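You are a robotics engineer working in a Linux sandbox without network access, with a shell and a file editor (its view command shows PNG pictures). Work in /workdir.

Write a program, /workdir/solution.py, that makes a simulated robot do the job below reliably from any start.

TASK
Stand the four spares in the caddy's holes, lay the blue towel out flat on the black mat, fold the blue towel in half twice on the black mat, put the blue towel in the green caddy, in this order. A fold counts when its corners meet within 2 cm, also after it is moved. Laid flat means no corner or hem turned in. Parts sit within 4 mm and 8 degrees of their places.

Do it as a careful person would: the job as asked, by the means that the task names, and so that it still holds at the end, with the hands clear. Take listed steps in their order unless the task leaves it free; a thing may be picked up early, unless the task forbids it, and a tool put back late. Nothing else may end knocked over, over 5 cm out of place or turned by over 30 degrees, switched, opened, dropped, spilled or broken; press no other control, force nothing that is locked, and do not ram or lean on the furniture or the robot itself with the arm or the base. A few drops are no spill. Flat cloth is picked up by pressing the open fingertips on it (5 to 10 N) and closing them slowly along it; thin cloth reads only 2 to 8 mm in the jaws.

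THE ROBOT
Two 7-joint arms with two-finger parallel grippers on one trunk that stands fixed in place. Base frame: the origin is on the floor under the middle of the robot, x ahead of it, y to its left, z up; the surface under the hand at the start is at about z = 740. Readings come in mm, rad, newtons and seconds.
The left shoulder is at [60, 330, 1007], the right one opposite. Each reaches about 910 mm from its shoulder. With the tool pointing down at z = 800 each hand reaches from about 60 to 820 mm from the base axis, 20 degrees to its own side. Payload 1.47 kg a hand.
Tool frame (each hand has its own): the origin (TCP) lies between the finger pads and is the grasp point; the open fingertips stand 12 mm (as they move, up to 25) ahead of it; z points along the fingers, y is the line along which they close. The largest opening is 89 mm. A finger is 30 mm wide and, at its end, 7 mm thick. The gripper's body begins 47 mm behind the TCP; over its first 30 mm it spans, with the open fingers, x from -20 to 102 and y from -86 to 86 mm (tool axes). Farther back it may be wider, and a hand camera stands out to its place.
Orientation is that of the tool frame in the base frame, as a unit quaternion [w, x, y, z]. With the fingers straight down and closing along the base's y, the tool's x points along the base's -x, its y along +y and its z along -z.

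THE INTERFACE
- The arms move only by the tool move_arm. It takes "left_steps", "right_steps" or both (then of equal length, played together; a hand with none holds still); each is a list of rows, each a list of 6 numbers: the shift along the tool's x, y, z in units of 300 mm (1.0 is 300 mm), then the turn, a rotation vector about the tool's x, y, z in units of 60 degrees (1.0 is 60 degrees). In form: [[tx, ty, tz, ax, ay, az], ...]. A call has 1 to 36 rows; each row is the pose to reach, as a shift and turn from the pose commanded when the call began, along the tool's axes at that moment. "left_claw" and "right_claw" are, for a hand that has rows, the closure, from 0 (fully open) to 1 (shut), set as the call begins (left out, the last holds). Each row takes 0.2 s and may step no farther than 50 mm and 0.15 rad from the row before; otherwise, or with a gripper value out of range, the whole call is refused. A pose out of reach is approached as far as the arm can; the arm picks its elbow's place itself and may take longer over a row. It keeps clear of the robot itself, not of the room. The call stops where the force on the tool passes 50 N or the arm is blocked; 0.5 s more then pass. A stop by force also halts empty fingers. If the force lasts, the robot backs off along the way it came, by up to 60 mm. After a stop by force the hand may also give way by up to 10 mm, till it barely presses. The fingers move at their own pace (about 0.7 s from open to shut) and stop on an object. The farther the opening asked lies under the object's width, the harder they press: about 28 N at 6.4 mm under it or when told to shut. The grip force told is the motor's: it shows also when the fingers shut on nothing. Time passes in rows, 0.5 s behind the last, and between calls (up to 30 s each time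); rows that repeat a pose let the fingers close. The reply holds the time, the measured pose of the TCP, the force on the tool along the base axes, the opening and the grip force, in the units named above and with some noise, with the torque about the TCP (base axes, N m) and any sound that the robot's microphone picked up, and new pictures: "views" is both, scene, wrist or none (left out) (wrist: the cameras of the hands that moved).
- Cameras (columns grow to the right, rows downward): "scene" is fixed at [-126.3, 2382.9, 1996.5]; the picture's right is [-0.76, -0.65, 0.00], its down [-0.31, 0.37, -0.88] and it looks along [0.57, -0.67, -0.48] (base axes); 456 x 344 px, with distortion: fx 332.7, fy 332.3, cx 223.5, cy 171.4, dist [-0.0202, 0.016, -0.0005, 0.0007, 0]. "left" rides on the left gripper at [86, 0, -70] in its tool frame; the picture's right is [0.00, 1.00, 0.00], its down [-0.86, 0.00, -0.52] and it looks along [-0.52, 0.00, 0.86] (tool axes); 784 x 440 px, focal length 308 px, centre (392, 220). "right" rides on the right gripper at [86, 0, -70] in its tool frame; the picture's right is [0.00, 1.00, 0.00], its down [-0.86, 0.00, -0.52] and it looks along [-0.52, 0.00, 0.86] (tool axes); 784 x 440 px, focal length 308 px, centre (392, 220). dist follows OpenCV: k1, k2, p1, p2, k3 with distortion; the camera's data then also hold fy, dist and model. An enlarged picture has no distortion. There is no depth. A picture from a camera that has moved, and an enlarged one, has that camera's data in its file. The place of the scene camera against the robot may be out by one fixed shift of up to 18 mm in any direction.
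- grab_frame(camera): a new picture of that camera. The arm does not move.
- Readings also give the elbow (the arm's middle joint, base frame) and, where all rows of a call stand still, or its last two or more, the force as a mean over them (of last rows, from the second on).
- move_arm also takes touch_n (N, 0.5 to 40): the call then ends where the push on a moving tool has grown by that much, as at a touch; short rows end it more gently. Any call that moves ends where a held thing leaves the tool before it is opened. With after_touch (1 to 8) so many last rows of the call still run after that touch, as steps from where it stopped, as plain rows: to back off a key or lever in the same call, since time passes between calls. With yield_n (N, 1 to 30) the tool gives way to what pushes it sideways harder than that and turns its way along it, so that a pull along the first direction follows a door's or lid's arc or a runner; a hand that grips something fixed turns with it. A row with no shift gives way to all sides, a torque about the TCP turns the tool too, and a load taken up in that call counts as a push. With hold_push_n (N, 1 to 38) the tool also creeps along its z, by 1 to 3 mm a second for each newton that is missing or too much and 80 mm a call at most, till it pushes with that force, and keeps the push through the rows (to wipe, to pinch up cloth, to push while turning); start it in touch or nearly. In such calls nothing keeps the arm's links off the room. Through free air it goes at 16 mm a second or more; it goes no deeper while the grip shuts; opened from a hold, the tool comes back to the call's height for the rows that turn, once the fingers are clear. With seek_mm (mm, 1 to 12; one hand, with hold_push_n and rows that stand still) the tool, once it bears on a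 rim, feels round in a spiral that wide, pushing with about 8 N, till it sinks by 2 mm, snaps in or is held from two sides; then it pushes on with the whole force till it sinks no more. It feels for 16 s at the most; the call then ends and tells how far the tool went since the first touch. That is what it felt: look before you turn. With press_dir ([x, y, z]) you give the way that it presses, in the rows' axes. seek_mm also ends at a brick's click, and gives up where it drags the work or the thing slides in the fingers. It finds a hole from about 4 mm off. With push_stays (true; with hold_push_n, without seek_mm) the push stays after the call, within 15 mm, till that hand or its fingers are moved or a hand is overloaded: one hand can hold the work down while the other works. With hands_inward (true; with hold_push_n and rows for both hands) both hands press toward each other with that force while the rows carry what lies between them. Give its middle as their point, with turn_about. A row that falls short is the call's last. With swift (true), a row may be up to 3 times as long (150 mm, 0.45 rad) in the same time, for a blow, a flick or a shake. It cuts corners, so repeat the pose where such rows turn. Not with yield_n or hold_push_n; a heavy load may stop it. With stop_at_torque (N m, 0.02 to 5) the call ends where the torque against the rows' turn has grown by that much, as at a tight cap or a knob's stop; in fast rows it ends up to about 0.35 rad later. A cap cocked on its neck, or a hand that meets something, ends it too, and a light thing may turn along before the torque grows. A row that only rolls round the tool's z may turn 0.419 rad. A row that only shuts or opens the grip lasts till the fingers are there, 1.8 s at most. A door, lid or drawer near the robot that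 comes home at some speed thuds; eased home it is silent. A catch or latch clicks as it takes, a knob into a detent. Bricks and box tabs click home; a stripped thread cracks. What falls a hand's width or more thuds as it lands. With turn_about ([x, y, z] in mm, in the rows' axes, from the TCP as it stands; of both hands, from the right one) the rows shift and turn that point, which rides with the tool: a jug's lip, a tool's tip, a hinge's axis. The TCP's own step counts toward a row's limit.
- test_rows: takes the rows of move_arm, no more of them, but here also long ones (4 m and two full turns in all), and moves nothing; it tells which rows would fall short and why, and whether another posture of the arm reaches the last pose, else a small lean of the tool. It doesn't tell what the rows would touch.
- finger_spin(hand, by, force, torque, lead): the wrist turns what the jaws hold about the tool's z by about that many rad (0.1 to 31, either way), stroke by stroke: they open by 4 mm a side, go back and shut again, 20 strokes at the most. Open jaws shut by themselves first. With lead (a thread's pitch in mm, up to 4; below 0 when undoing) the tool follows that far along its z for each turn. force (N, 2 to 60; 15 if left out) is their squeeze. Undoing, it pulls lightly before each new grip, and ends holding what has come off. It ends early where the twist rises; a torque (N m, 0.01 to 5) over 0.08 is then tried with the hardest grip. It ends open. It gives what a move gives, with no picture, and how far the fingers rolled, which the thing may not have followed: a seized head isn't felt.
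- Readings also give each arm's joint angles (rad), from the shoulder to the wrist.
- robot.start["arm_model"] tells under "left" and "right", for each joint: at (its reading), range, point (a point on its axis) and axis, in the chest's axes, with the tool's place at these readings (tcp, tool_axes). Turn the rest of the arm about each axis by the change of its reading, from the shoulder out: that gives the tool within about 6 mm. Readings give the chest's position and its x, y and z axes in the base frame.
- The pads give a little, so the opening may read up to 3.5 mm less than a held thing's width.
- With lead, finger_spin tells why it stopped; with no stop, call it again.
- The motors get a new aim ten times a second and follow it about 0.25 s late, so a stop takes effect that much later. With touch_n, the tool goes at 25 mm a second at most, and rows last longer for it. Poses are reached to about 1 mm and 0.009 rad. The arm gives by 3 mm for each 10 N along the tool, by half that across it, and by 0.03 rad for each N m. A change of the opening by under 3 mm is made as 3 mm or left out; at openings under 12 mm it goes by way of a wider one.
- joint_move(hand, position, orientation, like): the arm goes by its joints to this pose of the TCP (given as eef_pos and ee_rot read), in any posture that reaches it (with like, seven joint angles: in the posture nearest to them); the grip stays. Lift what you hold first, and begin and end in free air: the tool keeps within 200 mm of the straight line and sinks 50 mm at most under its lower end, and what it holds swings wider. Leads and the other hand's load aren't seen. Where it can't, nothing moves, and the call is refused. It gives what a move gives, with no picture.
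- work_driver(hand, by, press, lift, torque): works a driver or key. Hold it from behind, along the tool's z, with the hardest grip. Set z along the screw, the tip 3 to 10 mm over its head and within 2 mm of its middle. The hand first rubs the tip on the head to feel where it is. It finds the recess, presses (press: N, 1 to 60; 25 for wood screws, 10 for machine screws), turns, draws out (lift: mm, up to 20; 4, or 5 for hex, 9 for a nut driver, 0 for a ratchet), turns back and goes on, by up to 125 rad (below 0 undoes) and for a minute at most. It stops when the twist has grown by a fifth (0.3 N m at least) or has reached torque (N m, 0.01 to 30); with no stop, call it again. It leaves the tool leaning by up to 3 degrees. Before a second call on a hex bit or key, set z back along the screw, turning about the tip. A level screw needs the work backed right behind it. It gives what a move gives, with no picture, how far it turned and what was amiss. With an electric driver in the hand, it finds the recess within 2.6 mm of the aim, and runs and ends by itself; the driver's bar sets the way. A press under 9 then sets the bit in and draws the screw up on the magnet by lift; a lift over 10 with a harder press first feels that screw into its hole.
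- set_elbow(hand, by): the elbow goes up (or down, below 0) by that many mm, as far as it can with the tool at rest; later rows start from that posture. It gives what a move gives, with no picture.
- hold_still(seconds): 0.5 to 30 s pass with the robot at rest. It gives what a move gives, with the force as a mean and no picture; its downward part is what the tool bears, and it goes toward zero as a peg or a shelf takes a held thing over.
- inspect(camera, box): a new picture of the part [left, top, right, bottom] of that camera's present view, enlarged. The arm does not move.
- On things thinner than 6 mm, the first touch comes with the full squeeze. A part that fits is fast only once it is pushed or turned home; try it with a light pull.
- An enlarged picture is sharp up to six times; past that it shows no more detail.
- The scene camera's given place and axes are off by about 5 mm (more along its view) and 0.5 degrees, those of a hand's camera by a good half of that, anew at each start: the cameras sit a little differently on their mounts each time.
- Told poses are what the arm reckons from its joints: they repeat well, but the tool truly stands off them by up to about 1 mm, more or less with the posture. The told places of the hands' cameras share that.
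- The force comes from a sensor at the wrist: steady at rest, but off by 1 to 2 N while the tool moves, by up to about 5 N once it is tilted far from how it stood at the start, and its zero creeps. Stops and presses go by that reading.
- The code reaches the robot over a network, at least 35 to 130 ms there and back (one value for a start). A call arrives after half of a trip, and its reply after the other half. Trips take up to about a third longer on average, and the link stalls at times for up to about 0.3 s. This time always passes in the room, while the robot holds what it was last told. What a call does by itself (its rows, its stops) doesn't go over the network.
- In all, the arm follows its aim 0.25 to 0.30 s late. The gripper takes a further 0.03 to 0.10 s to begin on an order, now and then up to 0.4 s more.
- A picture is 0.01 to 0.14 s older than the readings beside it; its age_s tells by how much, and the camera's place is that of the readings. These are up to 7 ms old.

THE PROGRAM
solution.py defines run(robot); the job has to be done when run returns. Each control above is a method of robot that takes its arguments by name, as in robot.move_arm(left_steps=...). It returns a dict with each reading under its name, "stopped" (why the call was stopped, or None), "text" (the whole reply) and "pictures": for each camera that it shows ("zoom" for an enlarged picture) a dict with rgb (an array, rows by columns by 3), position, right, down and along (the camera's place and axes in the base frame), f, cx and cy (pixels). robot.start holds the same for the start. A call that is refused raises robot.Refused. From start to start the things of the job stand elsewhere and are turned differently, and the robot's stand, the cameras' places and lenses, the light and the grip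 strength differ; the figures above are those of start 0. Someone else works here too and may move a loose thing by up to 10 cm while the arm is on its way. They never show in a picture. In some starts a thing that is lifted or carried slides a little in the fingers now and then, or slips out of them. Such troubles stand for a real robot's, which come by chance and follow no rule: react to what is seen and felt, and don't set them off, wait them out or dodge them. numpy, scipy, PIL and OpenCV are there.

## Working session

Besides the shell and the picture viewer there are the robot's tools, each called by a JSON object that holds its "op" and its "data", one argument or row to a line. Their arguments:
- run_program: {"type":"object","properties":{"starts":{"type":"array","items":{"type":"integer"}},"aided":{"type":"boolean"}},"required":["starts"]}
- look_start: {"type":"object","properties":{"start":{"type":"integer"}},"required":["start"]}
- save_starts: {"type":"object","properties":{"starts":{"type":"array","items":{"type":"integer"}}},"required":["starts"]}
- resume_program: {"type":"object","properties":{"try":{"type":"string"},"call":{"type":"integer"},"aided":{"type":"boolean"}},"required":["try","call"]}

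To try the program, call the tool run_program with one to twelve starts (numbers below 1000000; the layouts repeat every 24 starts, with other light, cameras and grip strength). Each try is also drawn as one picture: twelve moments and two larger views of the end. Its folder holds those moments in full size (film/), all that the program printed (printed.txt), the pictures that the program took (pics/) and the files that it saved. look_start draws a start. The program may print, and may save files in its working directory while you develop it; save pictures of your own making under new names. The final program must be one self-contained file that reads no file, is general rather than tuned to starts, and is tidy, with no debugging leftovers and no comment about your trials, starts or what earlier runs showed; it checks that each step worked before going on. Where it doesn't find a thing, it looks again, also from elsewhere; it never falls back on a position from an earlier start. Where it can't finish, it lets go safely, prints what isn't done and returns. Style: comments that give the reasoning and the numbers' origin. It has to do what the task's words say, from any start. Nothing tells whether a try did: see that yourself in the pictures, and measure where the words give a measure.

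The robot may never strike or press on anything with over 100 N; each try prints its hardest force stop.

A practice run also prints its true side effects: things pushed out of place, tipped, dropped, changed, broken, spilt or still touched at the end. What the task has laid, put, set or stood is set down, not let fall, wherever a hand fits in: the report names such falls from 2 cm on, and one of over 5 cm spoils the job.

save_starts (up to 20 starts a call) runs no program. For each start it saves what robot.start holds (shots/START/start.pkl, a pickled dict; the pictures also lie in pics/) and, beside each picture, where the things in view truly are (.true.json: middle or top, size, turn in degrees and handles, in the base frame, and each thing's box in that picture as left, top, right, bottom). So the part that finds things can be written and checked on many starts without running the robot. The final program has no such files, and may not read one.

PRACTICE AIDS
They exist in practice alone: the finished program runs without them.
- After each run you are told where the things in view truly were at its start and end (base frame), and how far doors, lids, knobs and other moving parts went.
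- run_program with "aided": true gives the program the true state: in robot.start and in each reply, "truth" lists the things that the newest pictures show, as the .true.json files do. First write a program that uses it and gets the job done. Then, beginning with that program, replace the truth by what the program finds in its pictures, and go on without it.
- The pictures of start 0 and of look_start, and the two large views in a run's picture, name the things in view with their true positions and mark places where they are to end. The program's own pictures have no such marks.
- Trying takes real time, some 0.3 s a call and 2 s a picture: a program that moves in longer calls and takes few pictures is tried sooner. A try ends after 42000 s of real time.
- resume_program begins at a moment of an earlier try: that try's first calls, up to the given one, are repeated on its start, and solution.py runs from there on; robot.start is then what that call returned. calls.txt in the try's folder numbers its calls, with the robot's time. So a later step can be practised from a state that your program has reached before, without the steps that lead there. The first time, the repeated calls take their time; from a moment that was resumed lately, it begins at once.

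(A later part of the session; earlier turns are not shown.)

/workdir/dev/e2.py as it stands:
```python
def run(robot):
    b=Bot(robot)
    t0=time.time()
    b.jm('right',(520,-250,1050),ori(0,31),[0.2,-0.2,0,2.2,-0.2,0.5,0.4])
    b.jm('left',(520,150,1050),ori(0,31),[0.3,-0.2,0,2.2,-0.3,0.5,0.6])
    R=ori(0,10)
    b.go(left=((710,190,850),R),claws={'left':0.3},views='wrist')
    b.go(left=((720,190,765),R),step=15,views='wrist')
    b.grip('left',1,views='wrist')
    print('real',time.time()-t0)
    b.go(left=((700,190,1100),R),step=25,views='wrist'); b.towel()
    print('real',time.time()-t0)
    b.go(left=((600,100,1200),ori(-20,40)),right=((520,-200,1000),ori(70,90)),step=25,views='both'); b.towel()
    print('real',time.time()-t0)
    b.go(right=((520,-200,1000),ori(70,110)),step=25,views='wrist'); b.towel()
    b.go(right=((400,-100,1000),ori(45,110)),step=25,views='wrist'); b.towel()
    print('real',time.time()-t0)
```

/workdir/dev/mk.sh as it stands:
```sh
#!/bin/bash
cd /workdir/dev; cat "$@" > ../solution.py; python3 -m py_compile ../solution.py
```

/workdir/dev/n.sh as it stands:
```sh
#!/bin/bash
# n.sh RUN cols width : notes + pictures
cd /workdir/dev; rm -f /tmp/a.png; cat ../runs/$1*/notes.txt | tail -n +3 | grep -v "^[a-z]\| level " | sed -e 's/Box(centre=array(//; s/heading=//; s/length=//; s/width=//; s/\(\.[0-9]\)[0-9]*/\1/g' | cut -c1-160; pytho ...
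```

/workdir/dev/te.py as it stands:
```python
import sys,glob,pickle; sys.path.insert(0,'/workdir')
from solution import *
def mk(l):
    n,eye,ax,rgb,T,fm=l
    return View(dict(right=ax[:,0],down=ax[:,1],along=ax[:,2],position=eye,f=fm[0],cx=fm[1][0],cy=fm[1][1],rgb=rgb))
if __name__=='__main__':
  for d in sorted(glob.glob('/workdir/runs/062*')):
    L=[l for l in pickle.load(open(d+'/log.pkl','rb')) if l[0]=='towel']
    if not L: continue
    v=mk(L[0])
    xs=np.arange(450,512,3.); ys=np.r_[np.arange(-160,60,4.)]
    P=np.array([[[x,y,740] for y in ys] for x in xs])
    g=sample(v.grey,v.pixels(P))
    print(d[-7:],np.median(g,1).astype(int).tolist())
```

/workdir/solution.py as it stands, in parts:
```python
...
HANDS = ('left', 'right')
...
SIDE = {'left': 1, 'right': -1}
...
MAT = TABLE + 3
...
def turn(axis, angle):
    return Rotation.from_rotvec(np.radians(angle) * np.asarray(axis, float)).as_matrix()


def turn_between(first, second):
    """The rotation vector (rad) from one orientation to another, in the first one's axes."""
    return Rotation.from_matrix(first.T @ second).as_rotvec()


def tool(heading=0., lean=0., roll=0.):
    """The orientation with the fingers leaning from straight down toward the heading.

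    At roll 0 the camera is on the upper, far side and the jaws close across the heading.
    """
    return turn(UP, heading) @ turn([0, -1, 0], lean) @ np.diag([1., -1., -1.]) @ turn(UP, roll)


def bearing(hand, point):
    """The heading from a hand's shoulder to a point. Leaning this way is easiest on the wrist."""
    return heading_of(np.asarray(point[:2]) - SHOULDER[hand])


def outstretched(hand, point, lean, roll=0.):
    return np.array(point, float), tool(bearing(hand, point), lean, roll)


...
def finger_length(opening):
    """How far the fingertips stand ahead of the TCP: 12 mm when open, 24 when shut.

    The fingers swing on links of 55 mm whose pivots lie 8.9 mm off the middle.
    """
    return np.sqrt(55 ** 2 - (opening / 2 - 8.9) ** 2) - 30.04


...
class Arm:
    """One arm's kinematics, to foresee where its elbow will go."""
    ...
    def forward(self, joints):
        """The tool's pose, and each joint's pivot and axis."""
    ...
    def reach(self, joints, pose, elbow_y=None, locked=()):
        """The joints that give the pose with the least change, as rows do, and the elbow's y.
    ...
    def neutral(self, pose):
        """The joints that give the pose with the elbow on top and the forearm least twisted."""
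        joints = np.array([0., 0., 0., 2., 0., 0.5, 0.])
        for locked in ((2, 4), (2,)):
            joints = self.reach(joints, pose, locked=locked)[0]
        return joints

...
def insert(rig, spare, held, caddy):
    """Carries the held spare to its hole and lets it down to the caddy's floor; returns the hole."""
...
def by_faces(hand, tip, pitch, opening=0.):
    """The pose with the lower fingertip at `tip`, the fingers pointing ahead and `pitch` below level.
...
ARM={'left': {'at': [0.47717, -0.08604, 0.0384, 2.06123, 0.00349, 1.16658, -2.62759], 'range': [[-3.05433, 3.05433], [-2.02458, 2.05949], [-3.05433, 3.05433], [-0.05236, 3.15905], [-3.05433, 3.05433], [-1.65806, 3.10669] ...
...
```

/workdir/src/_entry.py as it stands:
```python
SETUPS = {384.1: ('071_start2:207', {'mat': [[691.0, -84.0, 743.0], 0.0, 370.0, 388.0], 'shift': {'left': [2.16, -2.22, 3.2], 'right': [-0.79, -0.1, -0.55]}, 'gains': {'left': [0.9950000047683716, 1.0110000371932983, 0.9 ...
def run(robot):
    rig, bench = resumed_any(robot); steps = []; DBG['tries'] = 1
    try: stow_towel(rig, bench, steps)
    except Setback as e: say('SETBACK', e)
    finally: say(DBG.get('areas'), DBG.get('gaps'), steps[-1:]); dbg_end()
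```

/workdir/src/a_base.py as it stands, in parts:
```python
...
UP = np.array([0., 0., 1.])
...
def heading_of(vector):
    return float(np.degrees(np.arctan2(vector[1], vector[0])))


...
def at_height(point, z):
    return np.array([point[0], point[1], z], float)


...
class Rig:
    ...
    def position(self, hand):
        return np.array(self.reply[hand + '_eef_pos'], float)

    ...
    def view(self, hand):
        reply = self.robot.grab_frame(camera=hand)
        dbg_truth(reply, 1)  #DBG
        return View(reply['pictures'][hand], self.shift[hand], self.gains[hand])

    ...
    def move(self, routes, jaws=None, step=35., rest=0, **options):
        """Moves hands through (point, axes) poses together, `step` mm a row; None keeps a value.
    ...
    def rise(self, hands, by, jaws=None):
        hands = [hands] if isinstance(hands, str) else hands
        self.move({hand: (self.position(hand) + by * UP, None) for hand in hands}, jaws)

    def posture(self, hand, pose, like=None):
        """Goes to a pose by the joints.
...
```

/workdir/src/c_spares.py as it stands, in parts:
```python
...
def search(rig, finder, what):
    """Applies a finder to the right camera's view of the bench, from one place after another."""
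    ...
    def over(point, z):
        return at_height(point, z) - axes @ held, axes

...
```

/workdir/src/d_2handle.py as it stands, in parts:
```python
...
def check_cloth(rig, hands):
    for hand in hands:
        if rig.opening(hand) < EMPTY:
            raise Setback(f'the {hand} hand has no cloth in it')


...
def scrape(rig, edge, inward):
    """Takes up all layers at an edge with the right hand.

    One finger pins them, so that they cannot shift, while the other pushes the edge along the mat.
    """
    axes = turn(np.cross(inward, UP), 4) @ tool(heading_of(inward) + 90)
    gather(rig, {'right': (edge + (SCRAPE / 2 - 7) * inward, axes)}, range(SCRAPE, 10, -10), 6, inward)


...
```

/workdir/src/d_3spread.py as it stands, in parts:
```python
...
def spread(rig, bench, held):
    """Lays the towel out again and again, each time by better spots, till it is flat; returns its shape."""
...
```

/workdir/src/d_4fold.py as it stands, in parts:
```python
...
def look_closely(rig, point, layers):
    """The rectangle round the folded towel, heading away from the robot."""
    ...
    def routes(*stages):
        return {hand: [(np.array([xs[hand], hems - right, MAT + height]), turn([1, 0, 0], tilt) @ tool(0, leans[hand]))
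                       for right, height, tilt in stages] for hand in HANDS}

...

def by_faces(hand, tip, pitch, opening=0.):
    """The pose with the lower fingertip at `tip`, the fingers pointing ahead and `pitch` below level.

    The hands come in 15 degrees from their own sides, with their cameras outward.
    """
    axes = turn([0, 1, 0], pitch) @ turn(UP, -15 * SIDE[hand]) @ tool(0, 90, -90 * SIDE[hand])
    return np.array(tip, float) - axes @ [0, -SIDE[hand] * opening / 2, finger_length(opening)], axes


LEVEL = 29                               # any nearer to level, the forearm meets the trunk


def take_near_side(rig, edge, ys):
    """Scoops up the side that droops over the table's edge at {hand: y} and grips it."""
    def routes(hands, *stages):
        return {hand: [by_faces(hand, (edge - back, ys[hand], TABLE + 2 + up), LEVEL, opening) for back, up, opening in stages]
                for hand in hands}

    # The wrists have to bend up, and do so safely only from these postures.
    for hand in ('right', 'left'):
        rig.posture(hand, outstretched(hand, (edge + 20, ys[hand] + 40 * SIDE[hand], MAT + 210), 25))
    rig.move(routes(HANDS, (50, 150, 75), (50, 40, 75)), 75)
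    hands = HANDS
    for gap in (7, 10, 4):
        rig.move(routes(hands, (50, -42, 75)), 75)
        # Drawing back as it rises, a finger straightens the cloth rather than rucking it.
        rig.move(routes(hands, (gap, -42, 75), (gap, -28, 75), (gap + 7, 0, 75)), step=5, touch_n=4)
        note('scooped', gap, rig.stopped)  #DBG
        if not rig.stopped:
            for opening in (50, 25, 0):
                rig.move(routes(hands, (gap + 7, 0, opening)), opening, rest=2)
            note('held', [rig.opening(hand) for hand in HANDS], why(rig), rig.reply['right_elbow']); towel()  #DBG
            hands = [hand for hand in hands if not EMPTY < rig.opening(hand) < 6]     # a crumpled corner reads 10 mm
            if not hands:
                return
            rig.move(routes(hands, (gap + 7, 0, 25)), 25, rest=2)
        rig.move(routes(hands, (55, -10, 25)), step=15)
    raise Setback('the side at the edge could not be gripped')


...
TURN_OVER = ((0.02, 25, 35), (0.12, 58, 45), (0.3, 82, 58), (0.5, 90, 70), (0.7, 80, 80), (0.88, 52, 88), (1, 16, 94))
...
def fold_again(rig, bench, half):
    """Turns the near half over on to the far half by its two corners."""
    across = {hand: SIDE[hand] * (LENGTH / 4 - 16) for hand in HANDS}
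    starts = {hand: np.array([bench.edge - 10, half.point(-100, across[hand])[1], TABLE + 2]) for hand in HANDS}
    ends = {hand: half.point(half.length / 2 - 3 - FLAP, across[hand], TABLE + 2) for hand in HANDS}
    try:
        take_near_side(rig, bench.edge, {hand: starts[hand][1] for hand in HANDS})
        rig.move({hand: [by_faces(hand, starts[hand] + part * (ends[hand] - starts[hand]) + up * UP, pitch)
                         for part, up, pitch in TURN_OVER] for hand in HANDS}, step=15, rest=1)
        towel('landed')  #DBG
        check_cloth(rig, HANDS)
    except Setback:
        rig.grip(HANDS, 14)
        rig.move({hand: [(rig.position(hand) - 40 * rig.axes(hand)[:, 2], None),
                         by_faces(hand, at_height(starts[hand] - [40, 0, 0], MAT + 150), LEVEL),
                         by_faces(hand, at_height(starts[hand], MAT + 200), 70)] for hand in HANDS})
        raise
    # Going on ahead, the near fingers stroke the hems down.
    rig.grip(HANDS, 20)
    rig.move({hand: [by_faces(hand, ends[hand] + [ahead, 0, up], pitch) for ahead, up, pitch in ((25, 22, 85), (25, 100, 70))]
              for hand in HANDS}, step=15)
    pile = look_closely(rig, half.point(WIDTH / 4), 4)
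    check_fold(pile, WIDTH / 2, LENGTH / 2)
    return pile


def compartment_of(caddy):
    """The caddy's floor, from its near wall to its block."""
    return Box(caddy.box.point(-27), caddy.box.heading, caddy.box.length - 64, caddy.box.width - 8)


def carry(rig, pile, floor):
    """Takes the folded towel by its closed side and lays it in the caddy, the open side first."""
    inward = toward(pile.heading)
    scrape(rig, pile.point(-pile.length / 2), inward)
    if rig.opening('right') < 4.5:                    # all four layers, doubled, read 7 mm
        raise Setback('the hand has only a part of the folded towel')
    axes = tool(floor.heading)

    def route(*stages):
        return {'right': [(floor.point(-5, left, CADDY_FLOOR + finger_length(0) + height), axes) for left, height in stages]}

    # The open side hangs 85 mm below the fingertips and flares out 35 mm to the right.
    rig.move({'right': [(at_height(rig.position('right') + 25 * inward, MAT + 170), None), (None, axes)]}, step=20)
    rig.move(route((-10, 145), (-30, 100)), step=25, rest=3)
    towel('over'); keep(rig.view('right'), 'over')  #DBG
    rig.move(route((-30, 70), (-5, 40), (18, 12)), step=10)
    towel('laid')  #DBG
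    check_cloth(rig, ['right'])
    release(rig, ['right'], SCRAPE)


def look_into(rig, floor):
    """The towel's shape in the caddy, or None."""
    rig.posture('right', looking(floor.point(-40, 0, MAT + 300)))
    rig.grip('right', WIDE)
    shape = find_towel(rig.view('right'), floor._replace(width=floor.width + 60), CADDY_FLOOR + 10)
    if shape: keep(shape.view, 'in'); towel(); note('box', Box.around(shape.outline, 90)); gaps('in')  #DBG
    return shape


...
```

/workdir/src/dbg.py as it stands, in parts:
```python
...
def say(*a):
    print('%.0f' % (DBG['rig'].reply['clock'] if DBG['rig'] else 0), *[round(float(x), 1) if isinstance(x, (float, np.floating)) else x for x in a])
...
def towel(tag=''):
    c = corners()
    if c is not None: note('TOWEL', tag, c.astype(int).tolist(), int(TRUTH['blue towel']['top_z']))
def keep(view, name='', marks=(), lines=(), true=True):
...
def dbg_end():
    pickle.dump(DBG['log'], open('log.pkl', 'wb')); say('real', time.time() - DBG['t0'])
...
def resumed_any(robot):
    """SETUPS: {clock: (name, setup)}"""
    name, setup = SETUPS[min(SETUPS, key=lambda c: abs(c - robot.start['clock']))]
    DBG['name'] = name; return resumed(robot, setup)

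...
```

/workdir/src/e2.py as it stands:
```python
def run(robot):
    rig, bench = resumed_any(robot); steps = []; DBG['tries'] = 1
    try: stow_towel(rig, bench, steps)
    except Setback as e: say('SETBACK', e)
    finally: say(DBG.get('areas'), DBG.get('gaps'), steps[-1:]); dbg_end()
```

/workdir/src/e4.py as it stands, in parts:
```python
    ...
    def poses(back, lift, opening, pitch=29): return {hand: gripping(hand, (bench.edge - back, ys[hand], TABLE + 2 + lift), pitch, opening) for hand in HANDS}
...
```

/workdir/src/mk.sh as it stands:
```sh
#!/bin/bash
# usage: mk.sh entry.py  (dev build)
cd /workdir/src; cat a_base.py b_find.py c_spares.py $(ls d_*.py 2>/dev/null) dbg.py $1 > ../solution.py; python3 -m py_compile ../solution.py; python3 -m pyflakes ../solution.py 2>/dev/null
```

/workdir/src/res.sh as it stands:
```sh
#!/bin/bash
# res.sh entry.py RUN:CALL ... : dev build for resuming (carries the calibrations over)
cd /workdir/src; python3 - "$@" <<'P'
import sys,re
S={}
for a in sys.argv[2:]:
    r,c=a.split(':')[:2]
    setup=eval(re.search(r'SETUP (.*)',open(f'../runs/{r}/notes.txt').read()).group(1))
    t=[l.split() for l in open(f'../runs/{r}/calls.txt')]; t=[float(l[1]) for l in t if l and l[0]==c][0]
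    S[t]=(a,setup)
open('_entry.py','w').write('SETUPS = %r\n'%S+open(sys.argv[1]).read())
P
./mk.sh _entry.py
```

```bash
cd /workdir/dev; cat > k11.py <<'P'
import sys; sys.path.insert(0,'/workdir')
from solution import *
np.set_printoptions(precision=2)
A={h:Arm(ARM[h],np.array(ARM['chest'])) for h in HANDS}
for j in ([1.3, 1.1, -0.7, 2.8, 0.2, -1.4, 2.5],[-0.2, 0.9, 0.5, 1.4, -0.2, 1.0, 1.9],[1.3, 1.0, -0.6, 2.8, 0.3, -1.3, 2.4]):
    p,R,piv,_=A['right'].forward(np.array(j)); print(p,piv[3],piv[5])
def path(poses,n=12):
    out=[]
    for (a,Ra),(b,Rb) in zip(poses,poses[1:]):
        s=turn_between(Ra,Rb); out+=[(a+(b-a)*t,Ra@Rotation.from_rotvec(s*t).as_matrix()) for t in np.arange(1,n+1)/n]
    return out
def show(h,poses,n=12,every=4):
    j=A[h].neutral(poses[0]); print(h,j)
    for i,p in enumerate(path(poses,n)):
        j,e=A[h].reach(j,p)
        if i%every==every-1: print('  ',p[0].round(),j,A[h].forward(j)[2][3].round())
if __name__=='__main__':
  for h,y in (('right',-157),('left',-12)):
    show(h,[outstretched(h,(500,y+40*SIDE[h],MAT+210),25)]+[by_faces(h,(480-b,y,742+u),29,75) for b,u in ((50,150),(50,40),(50,-42))])
    show(h,[outstretched(h,(500,y+40*SIDE[h],MAT+210),25,-90*SIDE[h]),outstretched(h,(450,y+20*SIDE[h],MAT+90),61,-90*SIDE[h])]+[by_faces(h,(480-b,y,742+u),29,75) for b,u in ((50,40),(50,-42))])
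P
python3 k11.py
```

```text
[ 452.35 -183.88  769.51] [ 167.36  -69.99 1104.35] [ 230.55 -294.52  841.79]
[ 671.76 -190.68  769.5 ] [ 318.09 -356.74 1153.24] [ 625.7 -260.4 1013.8]
[ 445.59 -169.03  763.2 ] [ 160.84  -77.92 1129.07] [ 218.55 -266.33  838.36]
right [ 0.29 -0.27  0.    2.53  0.    0.44  0.  ]
   [ 478. -185.  946.] [ 0.47 -0.36 -0.1   2.74  0.45  0.13  0.16] [  14. -359. 1300.]
   [ 456. -173.  939.] [ 1.28 -0.46 -0.71  2.91  0.76 -0.46  0.42] [  66. -430. 1288.]
   [ 434. -161.  933.] [ 1.89 -0.22 -1.18  3.02  0.57 -1.    1.39] [ 121. -358. 1297.]
   [ 434. -161.  896.] [ 1.75  0.35 -1.2   3.04  0.1  -1.06  2.08] [  87. -205. 1276.]
   [ 434. -161.  859.] [ 1.53  0.63 -0.96  3.    0.06 -1.22  2.31] [ 112. -136. 1227.]
   [ 434. -161.  823.] [ 1.42  0.84 -0.81  2.93  0.11 -1.34  2.42] [ 135.  -96. 1176.]
   [ 434. -161.  795.] [ 1.36  0.97 -0.72  2.88  0.17 -1.4   2.48] [ 148.  -79. 1140.]
   [ 434. -161.  768.] [ 1.33  1.09 -0.65  2.81  0.23 -1.44  2.52] [ 158.  -67. 1106.]
   [ 434. -161.  741.] [ 1.3   1.19 -0.58  2.75  0.29 -1.47  2.55] [ 166.  -60. 1075.]
right [ 0.29 -0.27  0.    2.53  0.    0.44  1.57]
   [ 483. -190.  913.] [ 0.34 -0.24 -0.02  2.79  0.03 -0.05  1.54] [  41. -338. 1304.]
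   [ 467. -184.  873.] [ 0.44  0.01 -0.11  2.94 -0.02 -0.67  1.59] [ 113. -311. 1300.]
   [ 450. -177.  833.] [ 0.45  0.52 -0.08  2.92 -0.01 -1.35  1.61] [ 233. -251. 1236.]
   [ 445. -172.  830.] [ 0.48  0.55 -0.04  2.91  0.08 -1.39  1.67] [ 236. -241. 1230.]
   [ 439. -167.  826.] [ 0.5   0.57  0.01  2.91  0.17 -1.42  1.73] [ 238. -232. 1225.]
   [ 434. -161.  823.] [ 0.53  0.6   0.05  2.9   0.25 -1.44  1.78] [ 240. -223. 1219.]
   [ 434. -161.  795.] [ 0.53  0.75  0.04  2.84  0.24 -1.52  1.8 ] [ 265. -209. 1186.]
   [ 434. -161.  768.] [ 0.53  0.88  0.03  2.77  0.23 -1.59  1.81] [ 283. -198. 1153.]
   [ 434. -161.  741.] [ 0.53  1.    0.03  2.7   0.23 -1.63  1.82] [ 297. -190. 1121.]
left [ 0.6  -0.02  0.    2.28  0.    0.45 -0.  ]
   [478.  16. 946.] [ 0.65 -0.08  0.04  2.52  0.33  0.01  0.37] [  82.  310. 1303.]
   [456.   4. 939.] [ 0.91  0.02 -0.01  2.64  0.62 -0.5   0.88] [  96.  284. 1299.]
   [434.  -8. 933.] [ 1.05  0.25  0.12  2.53  1.07 -0.9   1.34] [ 116.  221. 1278.]
   [434.  -8. 896.] [ 1.03  0.37  0.11  2.54  0.96 -0.97  1.47] [ 134.  195. 1262.]
   [434.  -8. 859.] [ 1.02  0.5   0.11  2.53  0.88 -1.05  1.58] [ 153.  169. 1240.]
   [434.  -8. 823.] [ 1.01  0.63  0.1   2.5   0.82 -1.12  1.66] [ 170.  145. 1212.]
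   [434.  -8. 795.] [ 1.01  0.73  0.09  2.46  0.78 -1.16  1.71] [ 182.  129. 1189.]
   [434.  -8. 768.] [ 1.01  0.84  0.08  2.42  0.75 -1.21  1.75] [ 192.  114. 1165.]
   [434.  -8. 741.] [ 1.01  0.93  0.07  2.36  0.73 -1.24  1.78] [ 199.  102. 1139.]
left [ 0.6  -0.02  0.    2.28  0.    0.45  1.57]
   [483.  21. 913.] [ 0.62  0.    0.02  2.52  0.07 -0.03  1.51] [ 103.  298. 1300.]
   [467.  15. 873.] [ 0.51  0.19  0.16  2.66  0.04 -0.57  1.52] [ 150.  270. 1284.]
   [450.   8. 833.] [ 0.54  0.54  0.16  2.66  0.03 -1.12  1.48] [ 223.  222. 1232.]
   [445.   3. 830.] [ 0.65  0.58  0.21  2.63  0.31 -1.17  1.51] [ 216.  199. 1225.]
   [439.  -2. 826.] [ 0.73  0.62  0.26  2.57  0.57 -1.19  1.54] [ 208.  178. 1216.]
   [434.  -8. 823.] [ 0.81  0.66  0.31  2.48  0.82 -1.2   1.55] [ 201.  160. 1207.]
   [434.  -8. 795.] [ 0.81  0.77  0.29  2.44  0.78 -1.25  1.59] [ 214.  146. 1183.]
   [434.  -8. 768.] [ 0.82  0.86  0.26  2.4   0.74 -1.29  1.62] [ 224.  133. 1159.]
   [434.  -8. 741.] [ 0.83  0.96  0.24  2.34  0.71 -1.32  1.65] [ 233.  122. 1133.]
```

```bash
cd /workdir/dev; cat > k12.py <<'P'
from k11 import *
for mid in (-85,-60):
  for h,y in (('right',mid-72),('left',mid+72)):
    st=np.array([470,y,742.])
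    show(h,[outstretched(h,(500,y+40*SIDE[h],MAT+210),25,-90*SIDE[h]),outstretched(h,(450,y+10*SIDE[h],MAT+120),55,-90*SIDE[h])]+[by_faces(h,(480-b,y,742+u),29,75) for b,u in ((50,40),(50,-42),(7,-42),(14,0))]+
      [by_faces(h,st+part*np.array([207,0,0])+up*UP,pitch) for part,up,pitch in TURN_OVER],8,8)
P
python3 k12.py
```

```text
[ 452.35 -183.88  769.51] [ 167.36  -69.99 1104.35] [ 230.55 -294.52  841.79]
[ 671.76 -190.68  769.5 ] [ 318.09 -356.74 1153.24] [ 625.7 -260.4 1013.8]
[ 445.59 -169.03  763.2 ] [ 160.84  -77.92 1129.07] [ 218.55 -266.33  838.36]
right [ 0.29 -0.27  0.    2.53  0.    0.44  1.57]
   [ 450. -167.  863.] [ 0.49  0.18 -0.1   2.97 -0.01 -0.97  1.59] [ 155. -285. 1286.]
   [ 434. -161.  823.] [ 0.57  0.6   0.    2.9   0.25 -1.43  1.81] [ 235. -217. 1219.]
   [ 434. -161.  741.] [ 0.57  1.   -0.01  2.7   0.23 -1.63  1.86] [ 292. -182. 1121.]
   [ 477. -161.  741.] [ 0.53  0.96 -0.06  2.62  0.16 -1.5   1.84] [ 294. -195. 1133.]
   [ 470. -161.  783.] [ 0.55  0.78 -0.06  2.73  0.17 -1.44  1.83] [ 270. -206. 1178.]
   [ 455. -163.  780.] [ 0.53  0.68 -0.04  2.81  0.14 -1.32  1.84] [ 255. -218. 1203.]
   [ 478. -163.  817.] [ 0.46  0.3  -0.07  2.83  0.02 -0.81  1.85] [ 185. -272. 1271.]
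   [ 520. -163.  844.] [-0.02  0.14  0.19  2.59 -0.69 -0.23  2.38] [ 154. -322. 1290.]
   [ 565. -163.  854.] [-0.88  0.47  1.12  2.3  -0.7   0.3   2.27] [ 193. -417. 1259.]
   [ 611. -163.  845.] [-0.73  0.68  1.06  1.99 -0.62  0.63  2.17] [ 244. -433. 1218.]
   [ 651. -163.  817.] [-0.55  0.88  0.96  1.67 -0.58  0.86  2.1 ] [ 291. -423. 1170.]
   [ 679. -163.  781.] [-0.42  1.05  0.89  1.39 -0.56  1.03  2.05] [ 324. -402. 1124.]
left [ 0.6  -0.02  0.    2.28  0.    0.45  1.57]
   [450.  -3. 863.] [ 0.47  0.32  0.26  2.68  0.08 -0.81  1.46] [ 180.  254. 1269.]
   [434.  -9. 823.] [ 0.79  0.67  0.33  2.47  0.82 -1.21  1.54] [ 204.  161. 1206.]
   [434.  -9. 741.] [ 0.81  0.97  0.26  2.34  0.71 -1.33  1.64] [ 236.  124. 1132.]
   [477.  -9. 741.] [ 0.77  0.96  0.21  2.27  0.64 -1.25  1.61] [ 247.  135. 1132.]
   [470.  -9. 783.] [ 0.76  0.82  0.24  2.36  0.69 -1.21  1.57] [ 231.  149. 1170.]
   [455.  -7. 780.] [ 0.74  0.74  0.29  2.42  0.73 -1.1   1.57] [ 223.  161. 1190.]
   [478.  -7. 817.] [ 0.67  0.49  0.3   2.41  0.85 -0.71  1.42] [ 193.  204. 1242.]
   [520.  -7. 844.] [ 1.4   0.43 -0.61  2.21  1.19 -0.    1.2 ] [ 118.  175. 1255.]
   [565.  -7. 854.] [ 1.37  0.54 -0.81  2.    0.94  0.45  1.44] [ 135.  159. 1239.]
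   [611.  -7. 845.] [ 1.14  0.71 -0.77  1.69  0.9   0.79  1.5 ] [ 185.  146. 1205.]
   [651.  -7. 817.] [ 0.92  0.91 -0.69  1.35  0.9   1.04  1.56] [ 243.  147. 1154.]
   [679.  -7. 781.] [ 0.73  1.13 -0.63  1.    0.9   1.22  1.64] [ 291.  164. 1094.]
right [ 0.34 -0.24  0.    2.5   0.    0.44  1.57]
   [ 450. -142.  863.] [ 0.56  0.2  -0.12  2.94 -0.02 -0.96  1.6 ] [ 155. -278. 1284.]
   [ 434. -136.  823.] [ 0.68  0.59  0.01  2.87  0.35 -1.38  1.83] [ 221. -200. 1221.]
   [ 434. -136.  741.] [ 0.67  0.98 -0.01  2.67  0.33 -1.56  1.9 ] [ 273. -160. 1127.]
   [ 477. -136.  741.] [ 0.63  0.95 -0.06  2.59  0.24 -1.45  1.87] [ 279. -174. 1136.]
   [ 470. -136.  783.] [ 0.65  0.77 -0.06  2.7   0.26 -1.39  1.85] [ 255. -187. 1180.]
   [ 455. -138.  780.] [ 0.63  0.67 -0.04  2.78  0.23 -1.27  1.86] [ 241. -200. 1204.]
   [ 478. -138.  817.] [ 0.56  0.32 -0.06  2.79  0.12 -0.79  1.84] [ 181. -258. 1269.]
   [ 520. -138.  844.] [ 0.15  0.15  0.14  2.6  -0.39 -0.22  2.19] [ 153. -309. 1289.]
   [ 565. -138.  854.] [-0.62  0.35  0.92  2.3  -0.41  0.24  2.12] [ 191. -373. 1271.]
   [ 611. -138.  845.] [-0.52  0.57  0.87  1.98 -0.39  0.56  2.07] [ 242. -389. 1235.]
   [ 651. -138.  817.] [-0.39  0.79  0.79  1.66 -0.39  0.81  2.03] [ 291. -385. 1187.]
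   [ 679. -138.  781.] [-0.28  0.98  0.73  1.38 -0.39  0.98  1.99] [ 325. -369. 1137.]
left [ 0.56 -0.06  0.    2.32  0.    0.44  1.57]
   [450.  22. 863.] [ 0.89  0.29 -0.24  2.73 -0.07 -0.84  1.66] [ 154.  234. 1273.]
   [434.  16. 823.] [ 1.17  0.61 -0.11  2.59  0.74 -1.08  1.81] [ 148.  139. 1217.]
   [434.  16. 741.] [ 1.14  0.93 -0.09  2.45  0.68 -1.21  1.95] [ 176.   91. 1141.]
   [477.  16. 741.] [ 1.07  0.94 -0.15  2.38  0.58 -1.15  1.93] [ 194.   99. 1139.]
   [470.  16. 783.] [ 1.1   0.78 -0.15  2.47  0.61 -1.1   1.88] [ 177.  117. 1179.]
   [455.  18. 780.] [ 1.09  0.69 -0.13  2.53  0.6  -0.99  1.88] [ 171.  133. 1201.]
   [478.  18. 817.] [ 1.03  0.43 -0.17  2.54  0.56 -0.63  1.77] [ 155.  189. 1252.]
   [520.  18. 844.] [ 1.03  0.31 -0.32  2.37  0.58 -0.13  1.66] [ 144.  221. 1271.]
   [565.  18. 854.] [ 0.93  0.37 -0.37  2.1   0.54  0.3   1.65] [ 166.  220. 1263.]
   [611.  18. 845.] [ 0.79  0.54 -0.35  1.78  0.56  0.63  1.64] [ 209.  205. 1232.]
   [651.  18. 817.] [ 0.66  0.77 -0.31  1.44  0.58  0.89  1.65] [ 260.  197. 1183.]
   [679.  18. 781.] [ 0.55  1.   -0.28  1.11  0.58  1.08  1.7 ] [ 301.  199. 1123.]
```

```bash
cd /workdir/dev; cat > k13.py <<'P'
import sys; sys.path.insert(0,'/workdir')
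from solution import *
np.set_printoptions(precision=2)
A={h:Arm(ARM[h],np.array(ARM['chest'])) for h in HANDS}
def path(poses,n=12):
    out=[]
    for (a,Ra),(b,Rb) in zip(poses,poses[1:]):
        s=turn_between(Ra,Rb); out+=[(a+(b-a)*t,Ra@Rotation.from_rotvec(s*t).as_matrix()) for t in np.arange(1,n+1)/n]
    return out
for K in (0.35,0.45,0.55):
 def bf(hand, tip, pitch, opening=0.):
    axes = turn([0, 1, 0], pitch) @ turn(UP, K*bearing(hand,(540,tip[1]))) @ tool(0, 90, -90 * SIDE[hand])
    return np.array(tip, float) - axes @ [0, -SIDE[hand] * opening / 2, finger_length(opening)], axes
 for mid in (-105,-85,-65):
  for h,y in (('right',mid-72),('left',mid+72)):
    st=np.array([470,y,742.])
    P=[bf(h,(500,y,930),80,75),bf(h,(470,y,880),60,75)]+[bf(h,(480-b,y,742+u),29,75) for b,u in ((50,40),(50,-42),(7,-42),(14,0))]+[bf(h,st+part*np.array([207,0,0])+up*UP,pitch) for part,up,pitch in TURN_OVER]
    j=A[h].neutral(P[0]); J=[];E=[];W=[]
    for p in path(P,10):
        j,e=A[h].reach(j,p); J.append(j); f=A[h].forward(j); E.append(f[2][3]); W.append(f[2][5])
    J=np.array(J);E=np.array(E);W=np.array(W)
    print(K,mid,h,'j3',J[:,2].min().round(1),J[:,2].max().round(1),'j4',J[:,3].max().round(2),'j5',J[:,4].min().round(1),J[:,4].max().round(1),'j6',J[:,5].min().round(2),'elbow y',E[:,1].min().round(),E[:,1].max().round(),'low',E[29].round(),W[29].round(),'maxstep',np.abs(np.diff(J,axis=0)).max().round(2))
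P
python3 k13.py
```

```text
0.35 -105 right j3 0.0 3.1 j4 2.98 j5 -0.9 0.4 j6 -1.16 elbow y -328.0 -34.0 low [  64.  -34. 1040.] [ 216. -278.  838.] maxstep 0.44
0.35 -105 left j3 -1.3 0.2 j4 2.59 j5 -0.9 0.2 j6 -0.62 elbow y 42.0 271.0 low [ -54.   57. 1038.] [235. 100. 844.] maxstep 0.59
0.35 -85 right j3 0.0 3.1 j4 2.96 j5 -1.2 0.3 j6 -1.07 elbow y -326.0 -32.0 low [  15.  -36. 1016.] [ 224. -264.  850.] maxstep 0.55
0.35 -85 left j3 -1.4 0.2 j4 2.64 j5 -1.0 0.2 j6 -0.66 elbow y 41.0 281.0 low [ -52.   56. 1038.] [234. 118. 844.] maxstep 0.57
0.35 -65 right j3 -2.2 0.5 j4 2.94 j5 -3.1 0.1 j6 -0.02 elbow y -595.0 -306.0 low [ 178. -593.  932.] [ 226. -252.  864.] maxstep 1.26
0.35 -65 left j3 -0.7 2.1 j4 2.69 j5 -3.1 0.1 j6 0.11 elbow y 269.0 490.0 low [276. 489. 878.] [237. 141. 858.] maxstep 1.76
0.45 -105 right j3 0.0 3.1 j4 2.98 j5 -0.7 0.4 j6 -1.3 elbow y -328.0 -48.0 low [ 128.  -48. 1074.] [ 209. -279.  822.] maxstep 0.38
0.45 -105 left j3 -1.3 0.5 j4 2.61 j5 -0.9 0.2 j6 -0.74 elbow y 39.0 283.0 low [ -42.   52. 1034.] [243. 115. 839.] maxstep 0.55
0.45 -85 right j3 0.0 3.1 j4 2.96 j5 -0.8 0.4 j6 -1.21 elbow y -326.0 -39.0 low [  87.  -39. 1062.] [ 215. -267.  828.] maxstep 0.42
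0.45 -85 left j3 -1.4 0.5 j4 2.66 j5 -0.9 0.2 j6 -0.78 elbow y 38.0 293.0 low [ -40.   51. 1034.] [241. 132. 840.] maxstep 0.74
0.45 -65 right j3 0.0 3.1 j4 2.93 j5 -1.0 0.3 j6 -1.12 elbow y -323.0 -34.0 low [  41.  -35. 1041.] [ 223. -255.  837.] maxstep 0.47
0.45 -65 left j3 -0.8 2.1 j4 2.71 j5 -3.1 0.2 j6 -0.0 elbow y 266.0 504.0 low [265. 504. 879.] [243. 155. 854.] maxstep 1.76
0.55 -105 right j3 0.0 1.0 j4 2.92 j5 -0.0 0.5 j6 -1.66 elbow y -334.0 -233.0 low [ 319. -233. 1116.] [ 185. -227.  792.] maxstep 0.27
0.55 -105 left j3 -1.3 0.8 j4 2.62 j5 -1.0 0.3 j6 -0.85 elbow y 36.0 324.0 low [ -28.   46. 1029.] [252. 130. 834.] maxstep 0.45
0.55 -85 right j3 -0.1 1.3 j4 2.87 j5 -0.1 0.6 j6 -1.66 elbow y -342.0 -238.0 low [ 323. -238. 1113.] [ 185. -207.  792.] maxstep 0.37
0.55 -85 left j3 -1.4 0.8 j4 2.67 j5 -1.0 0.3 j6 -0.89 elbow y 36.0 333.0 low [ -25.   46. 1029.] [250. 147. 835.] maxstep 0.61
0.55 -65 right j3 0.0 3.1 j4 2.93 j5 -0.9 0.7 j6 -1.29 elbow y -324.0 -50.0 low [ 123.  -50. 1086.] [ 214. -255.  815.] maxstep 0.89
0.55 -65 left j3 -1.4 0.8 j4 2.71 j5 -1.1 0.3 j6 -0.93 elbow y 35.0 342.0 low [ -22.   44. 1028.] [248. 163. 837.] maxstep 0.85
```

```bash
cd /workdir/dev; python3 - <<'P'
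s=open('k13.py').read()
s=s.replace("P=[bf(h,(500,y,930),80,75),bf(h,(470,y,880),60,75)]","P=[outstretched(h,(500,y,MAT+230),15,-90*SIDE[h]),outstretched(h,(460,y,MAT+130),55,-90*SIDE[h])]").replace("(0.35,0.45,0.55)","(0.25,0.35,0.45,0.55)")
open('k13.py','w').write(s)
P
python3 k13.py
```

```text
0.25 -105 right j3 -1.2 0.1 j4 2.97 j5 -0.0 1.2 j6 -1.54 elbow y -341.0 -162.0 low [ 277. -167. 1131.] [ 184. -219.  796.] maxstep 0.38
0.25 -105 left j3 0.0 1.7 j4 2.6 j5 0.0 2.4 j6 -1.45 elbow y 89.0 284.0 low [ 180.   89. 1135.] [184.  14. 792.] maxstep 0.53
0.25 -85 right j3 -1.2 0.1 j4 2.95 j5 -0.0 1.3 j6 -1.49 elbow y -339.0 -154.0 low [ 263. -154. 1135.] [ 185. -202.  796.] maxstep 0.41
0.25 -85 left j3 0.0 1.7 j4 2.64 j5 0.0 2.4 j6 -1.46 elbow y 97.0 292.0 low [ 191.   97. 1138.] [184.  34. 793.] maxstep 0.7
0.25 -65 right j3 -1.1 0.1 j4 2.92 j5 -0.0 1.3 j6 -1.44 elbow y -337.0 -141.0 low [ 250. -141. 1138.] [ 185. -184.  795.] maxstep 0.45
0.25 -65 left j3 0.0 1.7 j4 2.69 j5 0.0 2.4 j6 -1.48 elbow y 103.0 300.0 low [ 199.  103. 1140.] [185.  55. 793.] maxstep 0.65
0.35 -105 right j3 -1.0 0.1 j4 2.97 j5 -0.0 0.9 j6 -1.57 elbow y -341.0 -173.0 low [ 282. -173. 1128.] [ 185. -226.  795.] maxstep 0.3
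0.35 -105 left j3 -0.1 1.8 j4 2.6 j5 0.0 2.4 j6 -1.41 elbow y 96.0 284.0 low [ 192.   96. 1136.] [189.  35. 791.] maxstep 0.69
0.35 -85 right j3 -1.0 0.1 j4 2.95 j5 -0.0 1.0 j6 -1.52 elbow y -339.0 -160.0 low [ 270. -160. 1132.] [ 186. -211.  795.] maxstep 0.28
0.35 -85 left j3 -0.1 1.8 j4 2.64 j5 0.0 2.4 j6 -1.44 elbow y 103.0 292.0 low [ 202.  103. 1138.] [188.  54. 791.] maxstep 0.66
0.35 -65 right j3 -0.9 0.1 j4 2.92 j5 -0.0 1.0 j6 -1.48 elbow y -337.0 -147.0 low [ 257. -147. 1135.] [ 187. -195.  795.] maxstep 0.26
0.35 -65 left j3 -0.2 1.8 j4 2.69 j5 0.0 2.4 j6 -1.46 elbow y 109.0 300.0 low [ 210.  109. 1140.] [188.  73. 791.] maxstep 0.64
0.45 -105 right j3 -0.5 0.1 j4 2.97 j5 -0.0 0.5 j6 -1.59 elbow y -341.0 -180.0 low [ 288. -180. 1126.] [ 187. -234.  794.] maxstep 0.22
0.45 -105 left j3 -0.6 0.1 j4 2.6 j5 0.0 1.0 j6 -1.24 elbow y 103.0 284.0 low [ 204.  103. 1136.] [194.  55. 788.] maxstep 0.17
0.45 -85 right j3 -0.5 0.1 j4 2.95 j5 -0.0 0.6 j6 -1.55 elbow y -339.0 -166.0 low [ 276. -166. 1129.] [ 188. -220.  794.] maxstep 0.21
0.45 -85 left j3 -0.6 0.2 j4 2.64 j5 0.0 1.0 j6 -1.28 elbow y 111.0 292.0 low [ 214.  111. 1137.] [193.  73. 789.] maxstep 0.17
0.45 -65 right j3 -0.5 0.1 j4 2.92 j5 -0.0 0.6 j6 -1.51 elbow y -337.0 -154.0 low [ 265. -154. 1133.] [ 189. -205.  793.] maxstep 0.21
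0.45 -65 left j3 -0.6 0.2 j4 2.69 j5 0.0 1.0 j6 -1.31 elbow y 116.0 300.0 low [ 221.  116. 1138.] [193.  91. 789.] maxstep 0.18
0.55 -105 right j3 -0.0 0.3 j4 2.97 j5 -0.0 0.4 j6 -1.61 elbow y -341.0 -187.0 low [ 294. -187. 1124.] [ 188. -241.  793.] maxstep 0.22
0.55 -105 left j3 -0.1 0.2 j4 2.6 j5 0.0 0.7 j6 -1.29 elbow y 111.0 284.0 low [ 217.  111. 1134.] [200.  73. 785.] maxstep 0.17
0.55 -85 right j3 -0.1 0.3 j4 2.95 j5 -0.0 0.4 j6 -1.58 elbow y -339.0 -173.0 low [ 283. -173. 1127.] [ 190. -228.  793.] maxstep 0.21
0.55 -85 left j3 -0.1 0.2 j4 2.65 j5 0.0 0.7 j6 -1.32 elbow y 118.0 292.0 low [ 226.  118. 1135.] [199.  90. 786.] maxstep 0.17
0.55 -65 right j3 -0.1 0.3 j4 2.92 j5 -0.0 0.5 j6 -1.54 elbow y -337.0 -161.0 low [ 272. -161. 1130.] [ 191. -214.  792.] maxstep 0.21
0.55 -65 left j3 -0.0 0.2 j4 2.69 j5 0.0 0.6 j6 -1.36 elbow y 124.0 300.0 low [ 232.  124. 1136.] [198. 107. 787.] maxstep 0.18
```

```bash
cd /workdir/src; python3 - <<'P'
s=open('d_4fold.py').read()
old=s[s.index("def by_faces"):s.index("def take_near_side")]
new='''def by_faces(hand, tip, pitch, opening=0.):
    """The pose with the lower fingertip at `tip`, the fingers pointing ahead and `pitch` below level.

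    The cameras are outward. The wrist gets straight at a pitch of 57 degrees; with cos 57 = 0.55 of
    the arm's bearing as its slant, the hand is then in the arm's plane and the forearm need not turn over.
    """
    slant = 0.55 * bearing(hand, (540, tip[1]))
    axes = turn([0, 1, 0], pitch) @ turn(UP, slant) @ tool(0, 90, -90 * SIDE[hand])
    return np.array(tip, float) - axes @ [0, -SIDE[hand] * opening / 2, finger_length(opening)], axes


def bending_up(hand, y):
    """Two poses between which the wrist goes from bent down to bent up within the arm's plane."""
    return [outstretched(hand, (x, y, MAT + height), lean, -90 * SIDE[hand]) for x, height, lean in ((500, 230, 15), (460, 130, 55))]


LEVEL = 29                               # any nearer to level, the forearm meets the trunk


'''
s=s.replace(old,new)
s=s.replace("""    # The wrists have to bend up, and do so safely only from these postures.
    for hand in ('right', 'left'):
        rig.posture(hand, outstretched(hand, (edge + 20, ys[hand] + 40 * SIDE[hand], MAT + 210), 25))
    rig.move(routes(HANDS, (50, 150, 75), (50, 40, 75)), 75)
    hands = HANDS
    for gap in (7, 10, 4):""","""    for hand in ('right', 'left'):
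        rig.posture(hand, bending_up(hand, ys[hand])[0])
    rig.move({hand: bending_up(hand, ys[hand]) + route for hand, route in routes(HANDS, (50, 40, 75)).items()}, 75)
    hands = HANDS
    for gap in (8, 11, 5):""")
s=s.replace("""        rig.move({hand: [(rig.position(hand) - 40 * rig.axes(hand)[:, 2], None),
                         by_faces(hand, at_height(starts[hand] - [40, 0, 0], MAT + 150), LEVEL),
                         by_faces(hand, at_height(starts[hand], MAT + 200), 70)] for hand in HANDS})""","""        rig.move({hand: [(rig.position(hand) - 25 * rig.axes(hand)[:, 2], None), *bending_up(hand, starts[hand][1])[::-1]]
                  for hand in HANDS})""")
open('d_4fold.py','w').write(s)
P
./res.sh e2.py 071_start2:207
```

```text
(no output)
```

{"op": "resume_program", "data": {
  "try": "071_start2",
  "call": 207,
  "aided": true
}}

```text
start 2: the program ran to its end; ended at 504 s after 68 calls; force stops 0; side effects: none; picture: runs/080_start2/film.png
truly, at the start (base frame, mm): grease pot middle [667.0, 8.0, 770.0], turned -114.0 degrees; oil phial middle [695.0, -90.0, 785.0], turned -99.0 degrees; plug carton middle [683.0, -198.0, 780.0], turned -113.0 degrees; tube spanner middle [627.0, -121.0, 778.0], turned -95.0 degrees; blue towel middle [727.0, 218.0, 759.0], its own corners [[699.0, 221.0, 741.0], [672.0, 152.0, 765.0], [665.0, 182.0, 772.0], [830.0, 277.0, 741.0]], 23% lying open; black mat top [690.0, -85.0, 743.0], turned -90.0 degrees; green caddy top [648.0, -405.0, 744.0], turned -90.0 degrees; green caddy middle [675.0, -405.0, 757.0], turned -90.0 degrees
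truly, at the end (base frame, mm): grease pot middle [796.0, -341.0, 771.0], turned -124.0 degrees; oil phial middle [795.0, -391.0, 786.0], turned -109.0 degrees; plug carton middle [795.0, -434.0, 781.0], turned -90.0 degrees; tube spanner middle [796.0, -475.0, 779.0], turned -125.0 degrees; blue towel middle [643.0, -406.0, 756.0], its own corners [[715.0, -462.0, 745.0], [723.0, -469.0, 749.0], [727.0, -470.0, 753.0], [710.0, -434.0, 745.0]], 21% lying open; black mat top [690.0, -85.0, 743.0], turned -90.0 degrees; green caddy top [648.0, -405.0, 744.0], turned -90.0 degrees; green caddy middle [675.0, -405.0, 757.0], turned -90.0 degrees
504 [105] ['fold1 13/5', 'fold2 11/3', 'in 40/39'] ['put in the caddy']
504 real 370.4
```

```bash
cd /workdir/dev; ./n.sh 080_ 4 440; python3 cz.py 080_ "close|in|over" 4 440 100
```

```text
387 #4 area 105.7 100.0 [(89, 3), (88, 2), (88, 4), (94, 0)] real 2.6
406 #12 pinch [2.4, 2.4]
406 #12 TOWEL pinched [[778, 75, 745], [523, 76, 748], [519, -246, 744], [774, -245, 750]] 769
414 #16 TOWEL trailing [[708, 52, 744], [457, 47, 741], [450, 42, 738], [697, 26, 744]] 905
426 #23 TOWEL  [[709, 1, 750], [454, 2, 739], [455, 2, 726], [705, -2, 744]] 755
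426 #23 box [583.1, -85.5, 743. ]), -0.7, 254.5, 184.6) 93.0
426 #23 GAP fold1 13.0 5.0 [[128, 0, 10], [-126, 1, 0], [-125, 1, -13], [124, -2, 4]]
438 #28 scooped 8 None
442 #31 held [2.8, 2.8] ([(array([444.9,  -5.2, 753.7]), [0.9, 0.9, 0.1, 2.4, 0.6, -1.3, 1.8]), (array([ 443.9, -160. ,  754. ]), [0.6, 0.9, 0.0, 2.7, 0.4, -1.5
442 #31 TOWEL  [[706, 1, 749], [454, 1, 749], [451, 0, 749], [703, -2, 744]] 754
448 #32 TOWEL landed [[706, 2, 745], [681, -1, 769], [681, -2, 774], [704, -1, 744]] 774
458 #38 TOWEL  [[706, 1, 748], [704, 0, 750], [704, -2, 755], [703, -1, 744]] 763
458 #38 box [641.1, -84.6, 743. ]), -1.0, 127.8, 183.7) 95.8
458 #38 GAP fold2 11.1 3.6 [[1, 1, -1], [0, 0, 0], [0, -1, 5], [-1, 0, -5]]
460 #40 floor [ 648. , -402.7,  743. ]), -0.0, 239.2, 187.6)
486 #59 pinch [6.8]
486 #59 TOWEL pinched [[705, -1, 748], [706, -1, 750], [706, -3, 755], [703, -2, 744]] 792
496 #61 TOWEL over [[719, -453, 776], [717, -461, 777], [717, -469, 782], [716, -431, 773]] 881
499 #63 TOWEL laid [[709, -458, 749], [712, -459, 755], [717, -458, 760], [707, -433, 746]] 794
504 #68 TOWEL  [[715, -462, 745], [723, -469, 749], [727, -470, 753], [710, -434, 745]] 781
504 #68 box [ 641.2, -406.8,  743. ]), 87.4, 124.0, 181.8)
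504 #68 GAP in 40.6 39.8 [[-3, -3, -3], [4, -10, 1], [8, -11, 5], [-8, 24, -3]]
4
4
```

View /tmp/a.png

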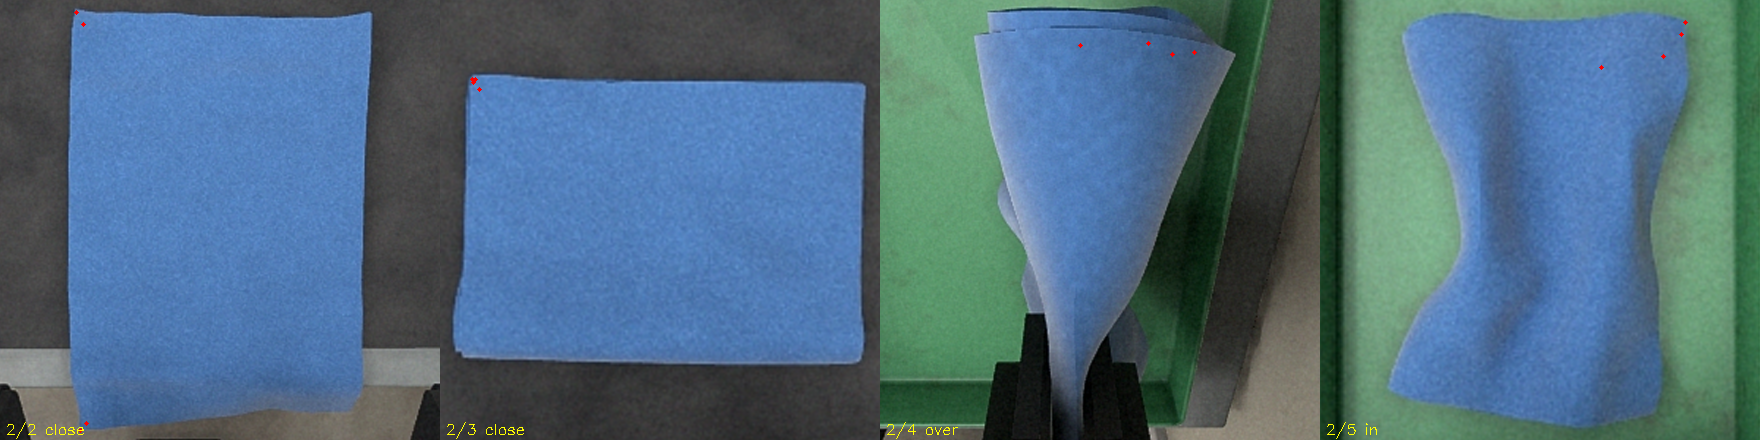

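```bash
cd /workdir/src; python3 - <<'P'
s=open('d_4fold.py').read()
old=s[s.index("    # The open side hangs 85 mm"):s.index("def look_into")]
new='''    # The open side hangs 70 mm below the fingertips, and its layers spread. The caddy's rim
    # strokes them together, and they come off it as the hand gets 90 mm in.
    rig.move({'right': [(at_height(rig.position('right'), MAT + 130), None), (None, axes)]}, step=20)
    rim = floor.width / 2
    rig.move(route((rim + 130, 100), (rim + 50, 62)), step=25, rest=2)
    towel('over'); keep(rig.view('right'), 'over')  #DBG
    rig.move(route((rim - 20, 58), (rim - 70, 30)), step=10)
    towel('over2'); keep(rig.view('right'), 'over2')  #DBG
    rig.move(route((-28, 26)), step=10)
    towel('laid'); keep(rig.view('right'), 'over3')  #DBG
    check_cloth(rig, ['right'])
    # Let go at this height, the gathered side springs out before it meets the floor.
    rig.move(route((-40, 26)), 50, rest=3)
    rig.rise('right', 70)


'''
s=s.replace(old,new)
open('d_4fold.py','w').write(s)
s=open('d_2handle.py').read()
s=s.replace("tool(heading_of(inward) + 90)","tool(heading_of(inward) - 90)")
open('d_2handle.py','w').write(s)
P
cat > e6.py <<'P'
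def run(robot):
    rig, bench = resumed_any(robot); steps = []
    try:
        pile = look_closely(rig, np.array([640., -85]), 4)
        floor = compartment_of(search(rig, find_caddy, 'the caddy'))
        carry(rig, pile, floor); look_into(rig, floor)
    except Setback as e: say('SETBACK', e)
    finally: say(DBG.get('gaps')); dbg_end()
P
grep -n "" ../runs/080_start2/calls.txt | sed -n 238,250p; ./res.sh e6.py 080_start2:244
```

```text
238:238 442.3 s move_arm
239:239 448.4 s move_arm
240:240 449.7 s move_arm
241:241 452.1 s move_arm
242:242 454.9 s joint_move
243:243 456.6 s joint_move
244:244 458.1 s move_arm
245:245 458.3 s grab_frame
246:246 460.2 s move_arm
247:247 460.3 s grab_frame
248:248 463.0 s joint_move
249:249 464.7 s move_arm
250:250 466.8 s move_arm
```

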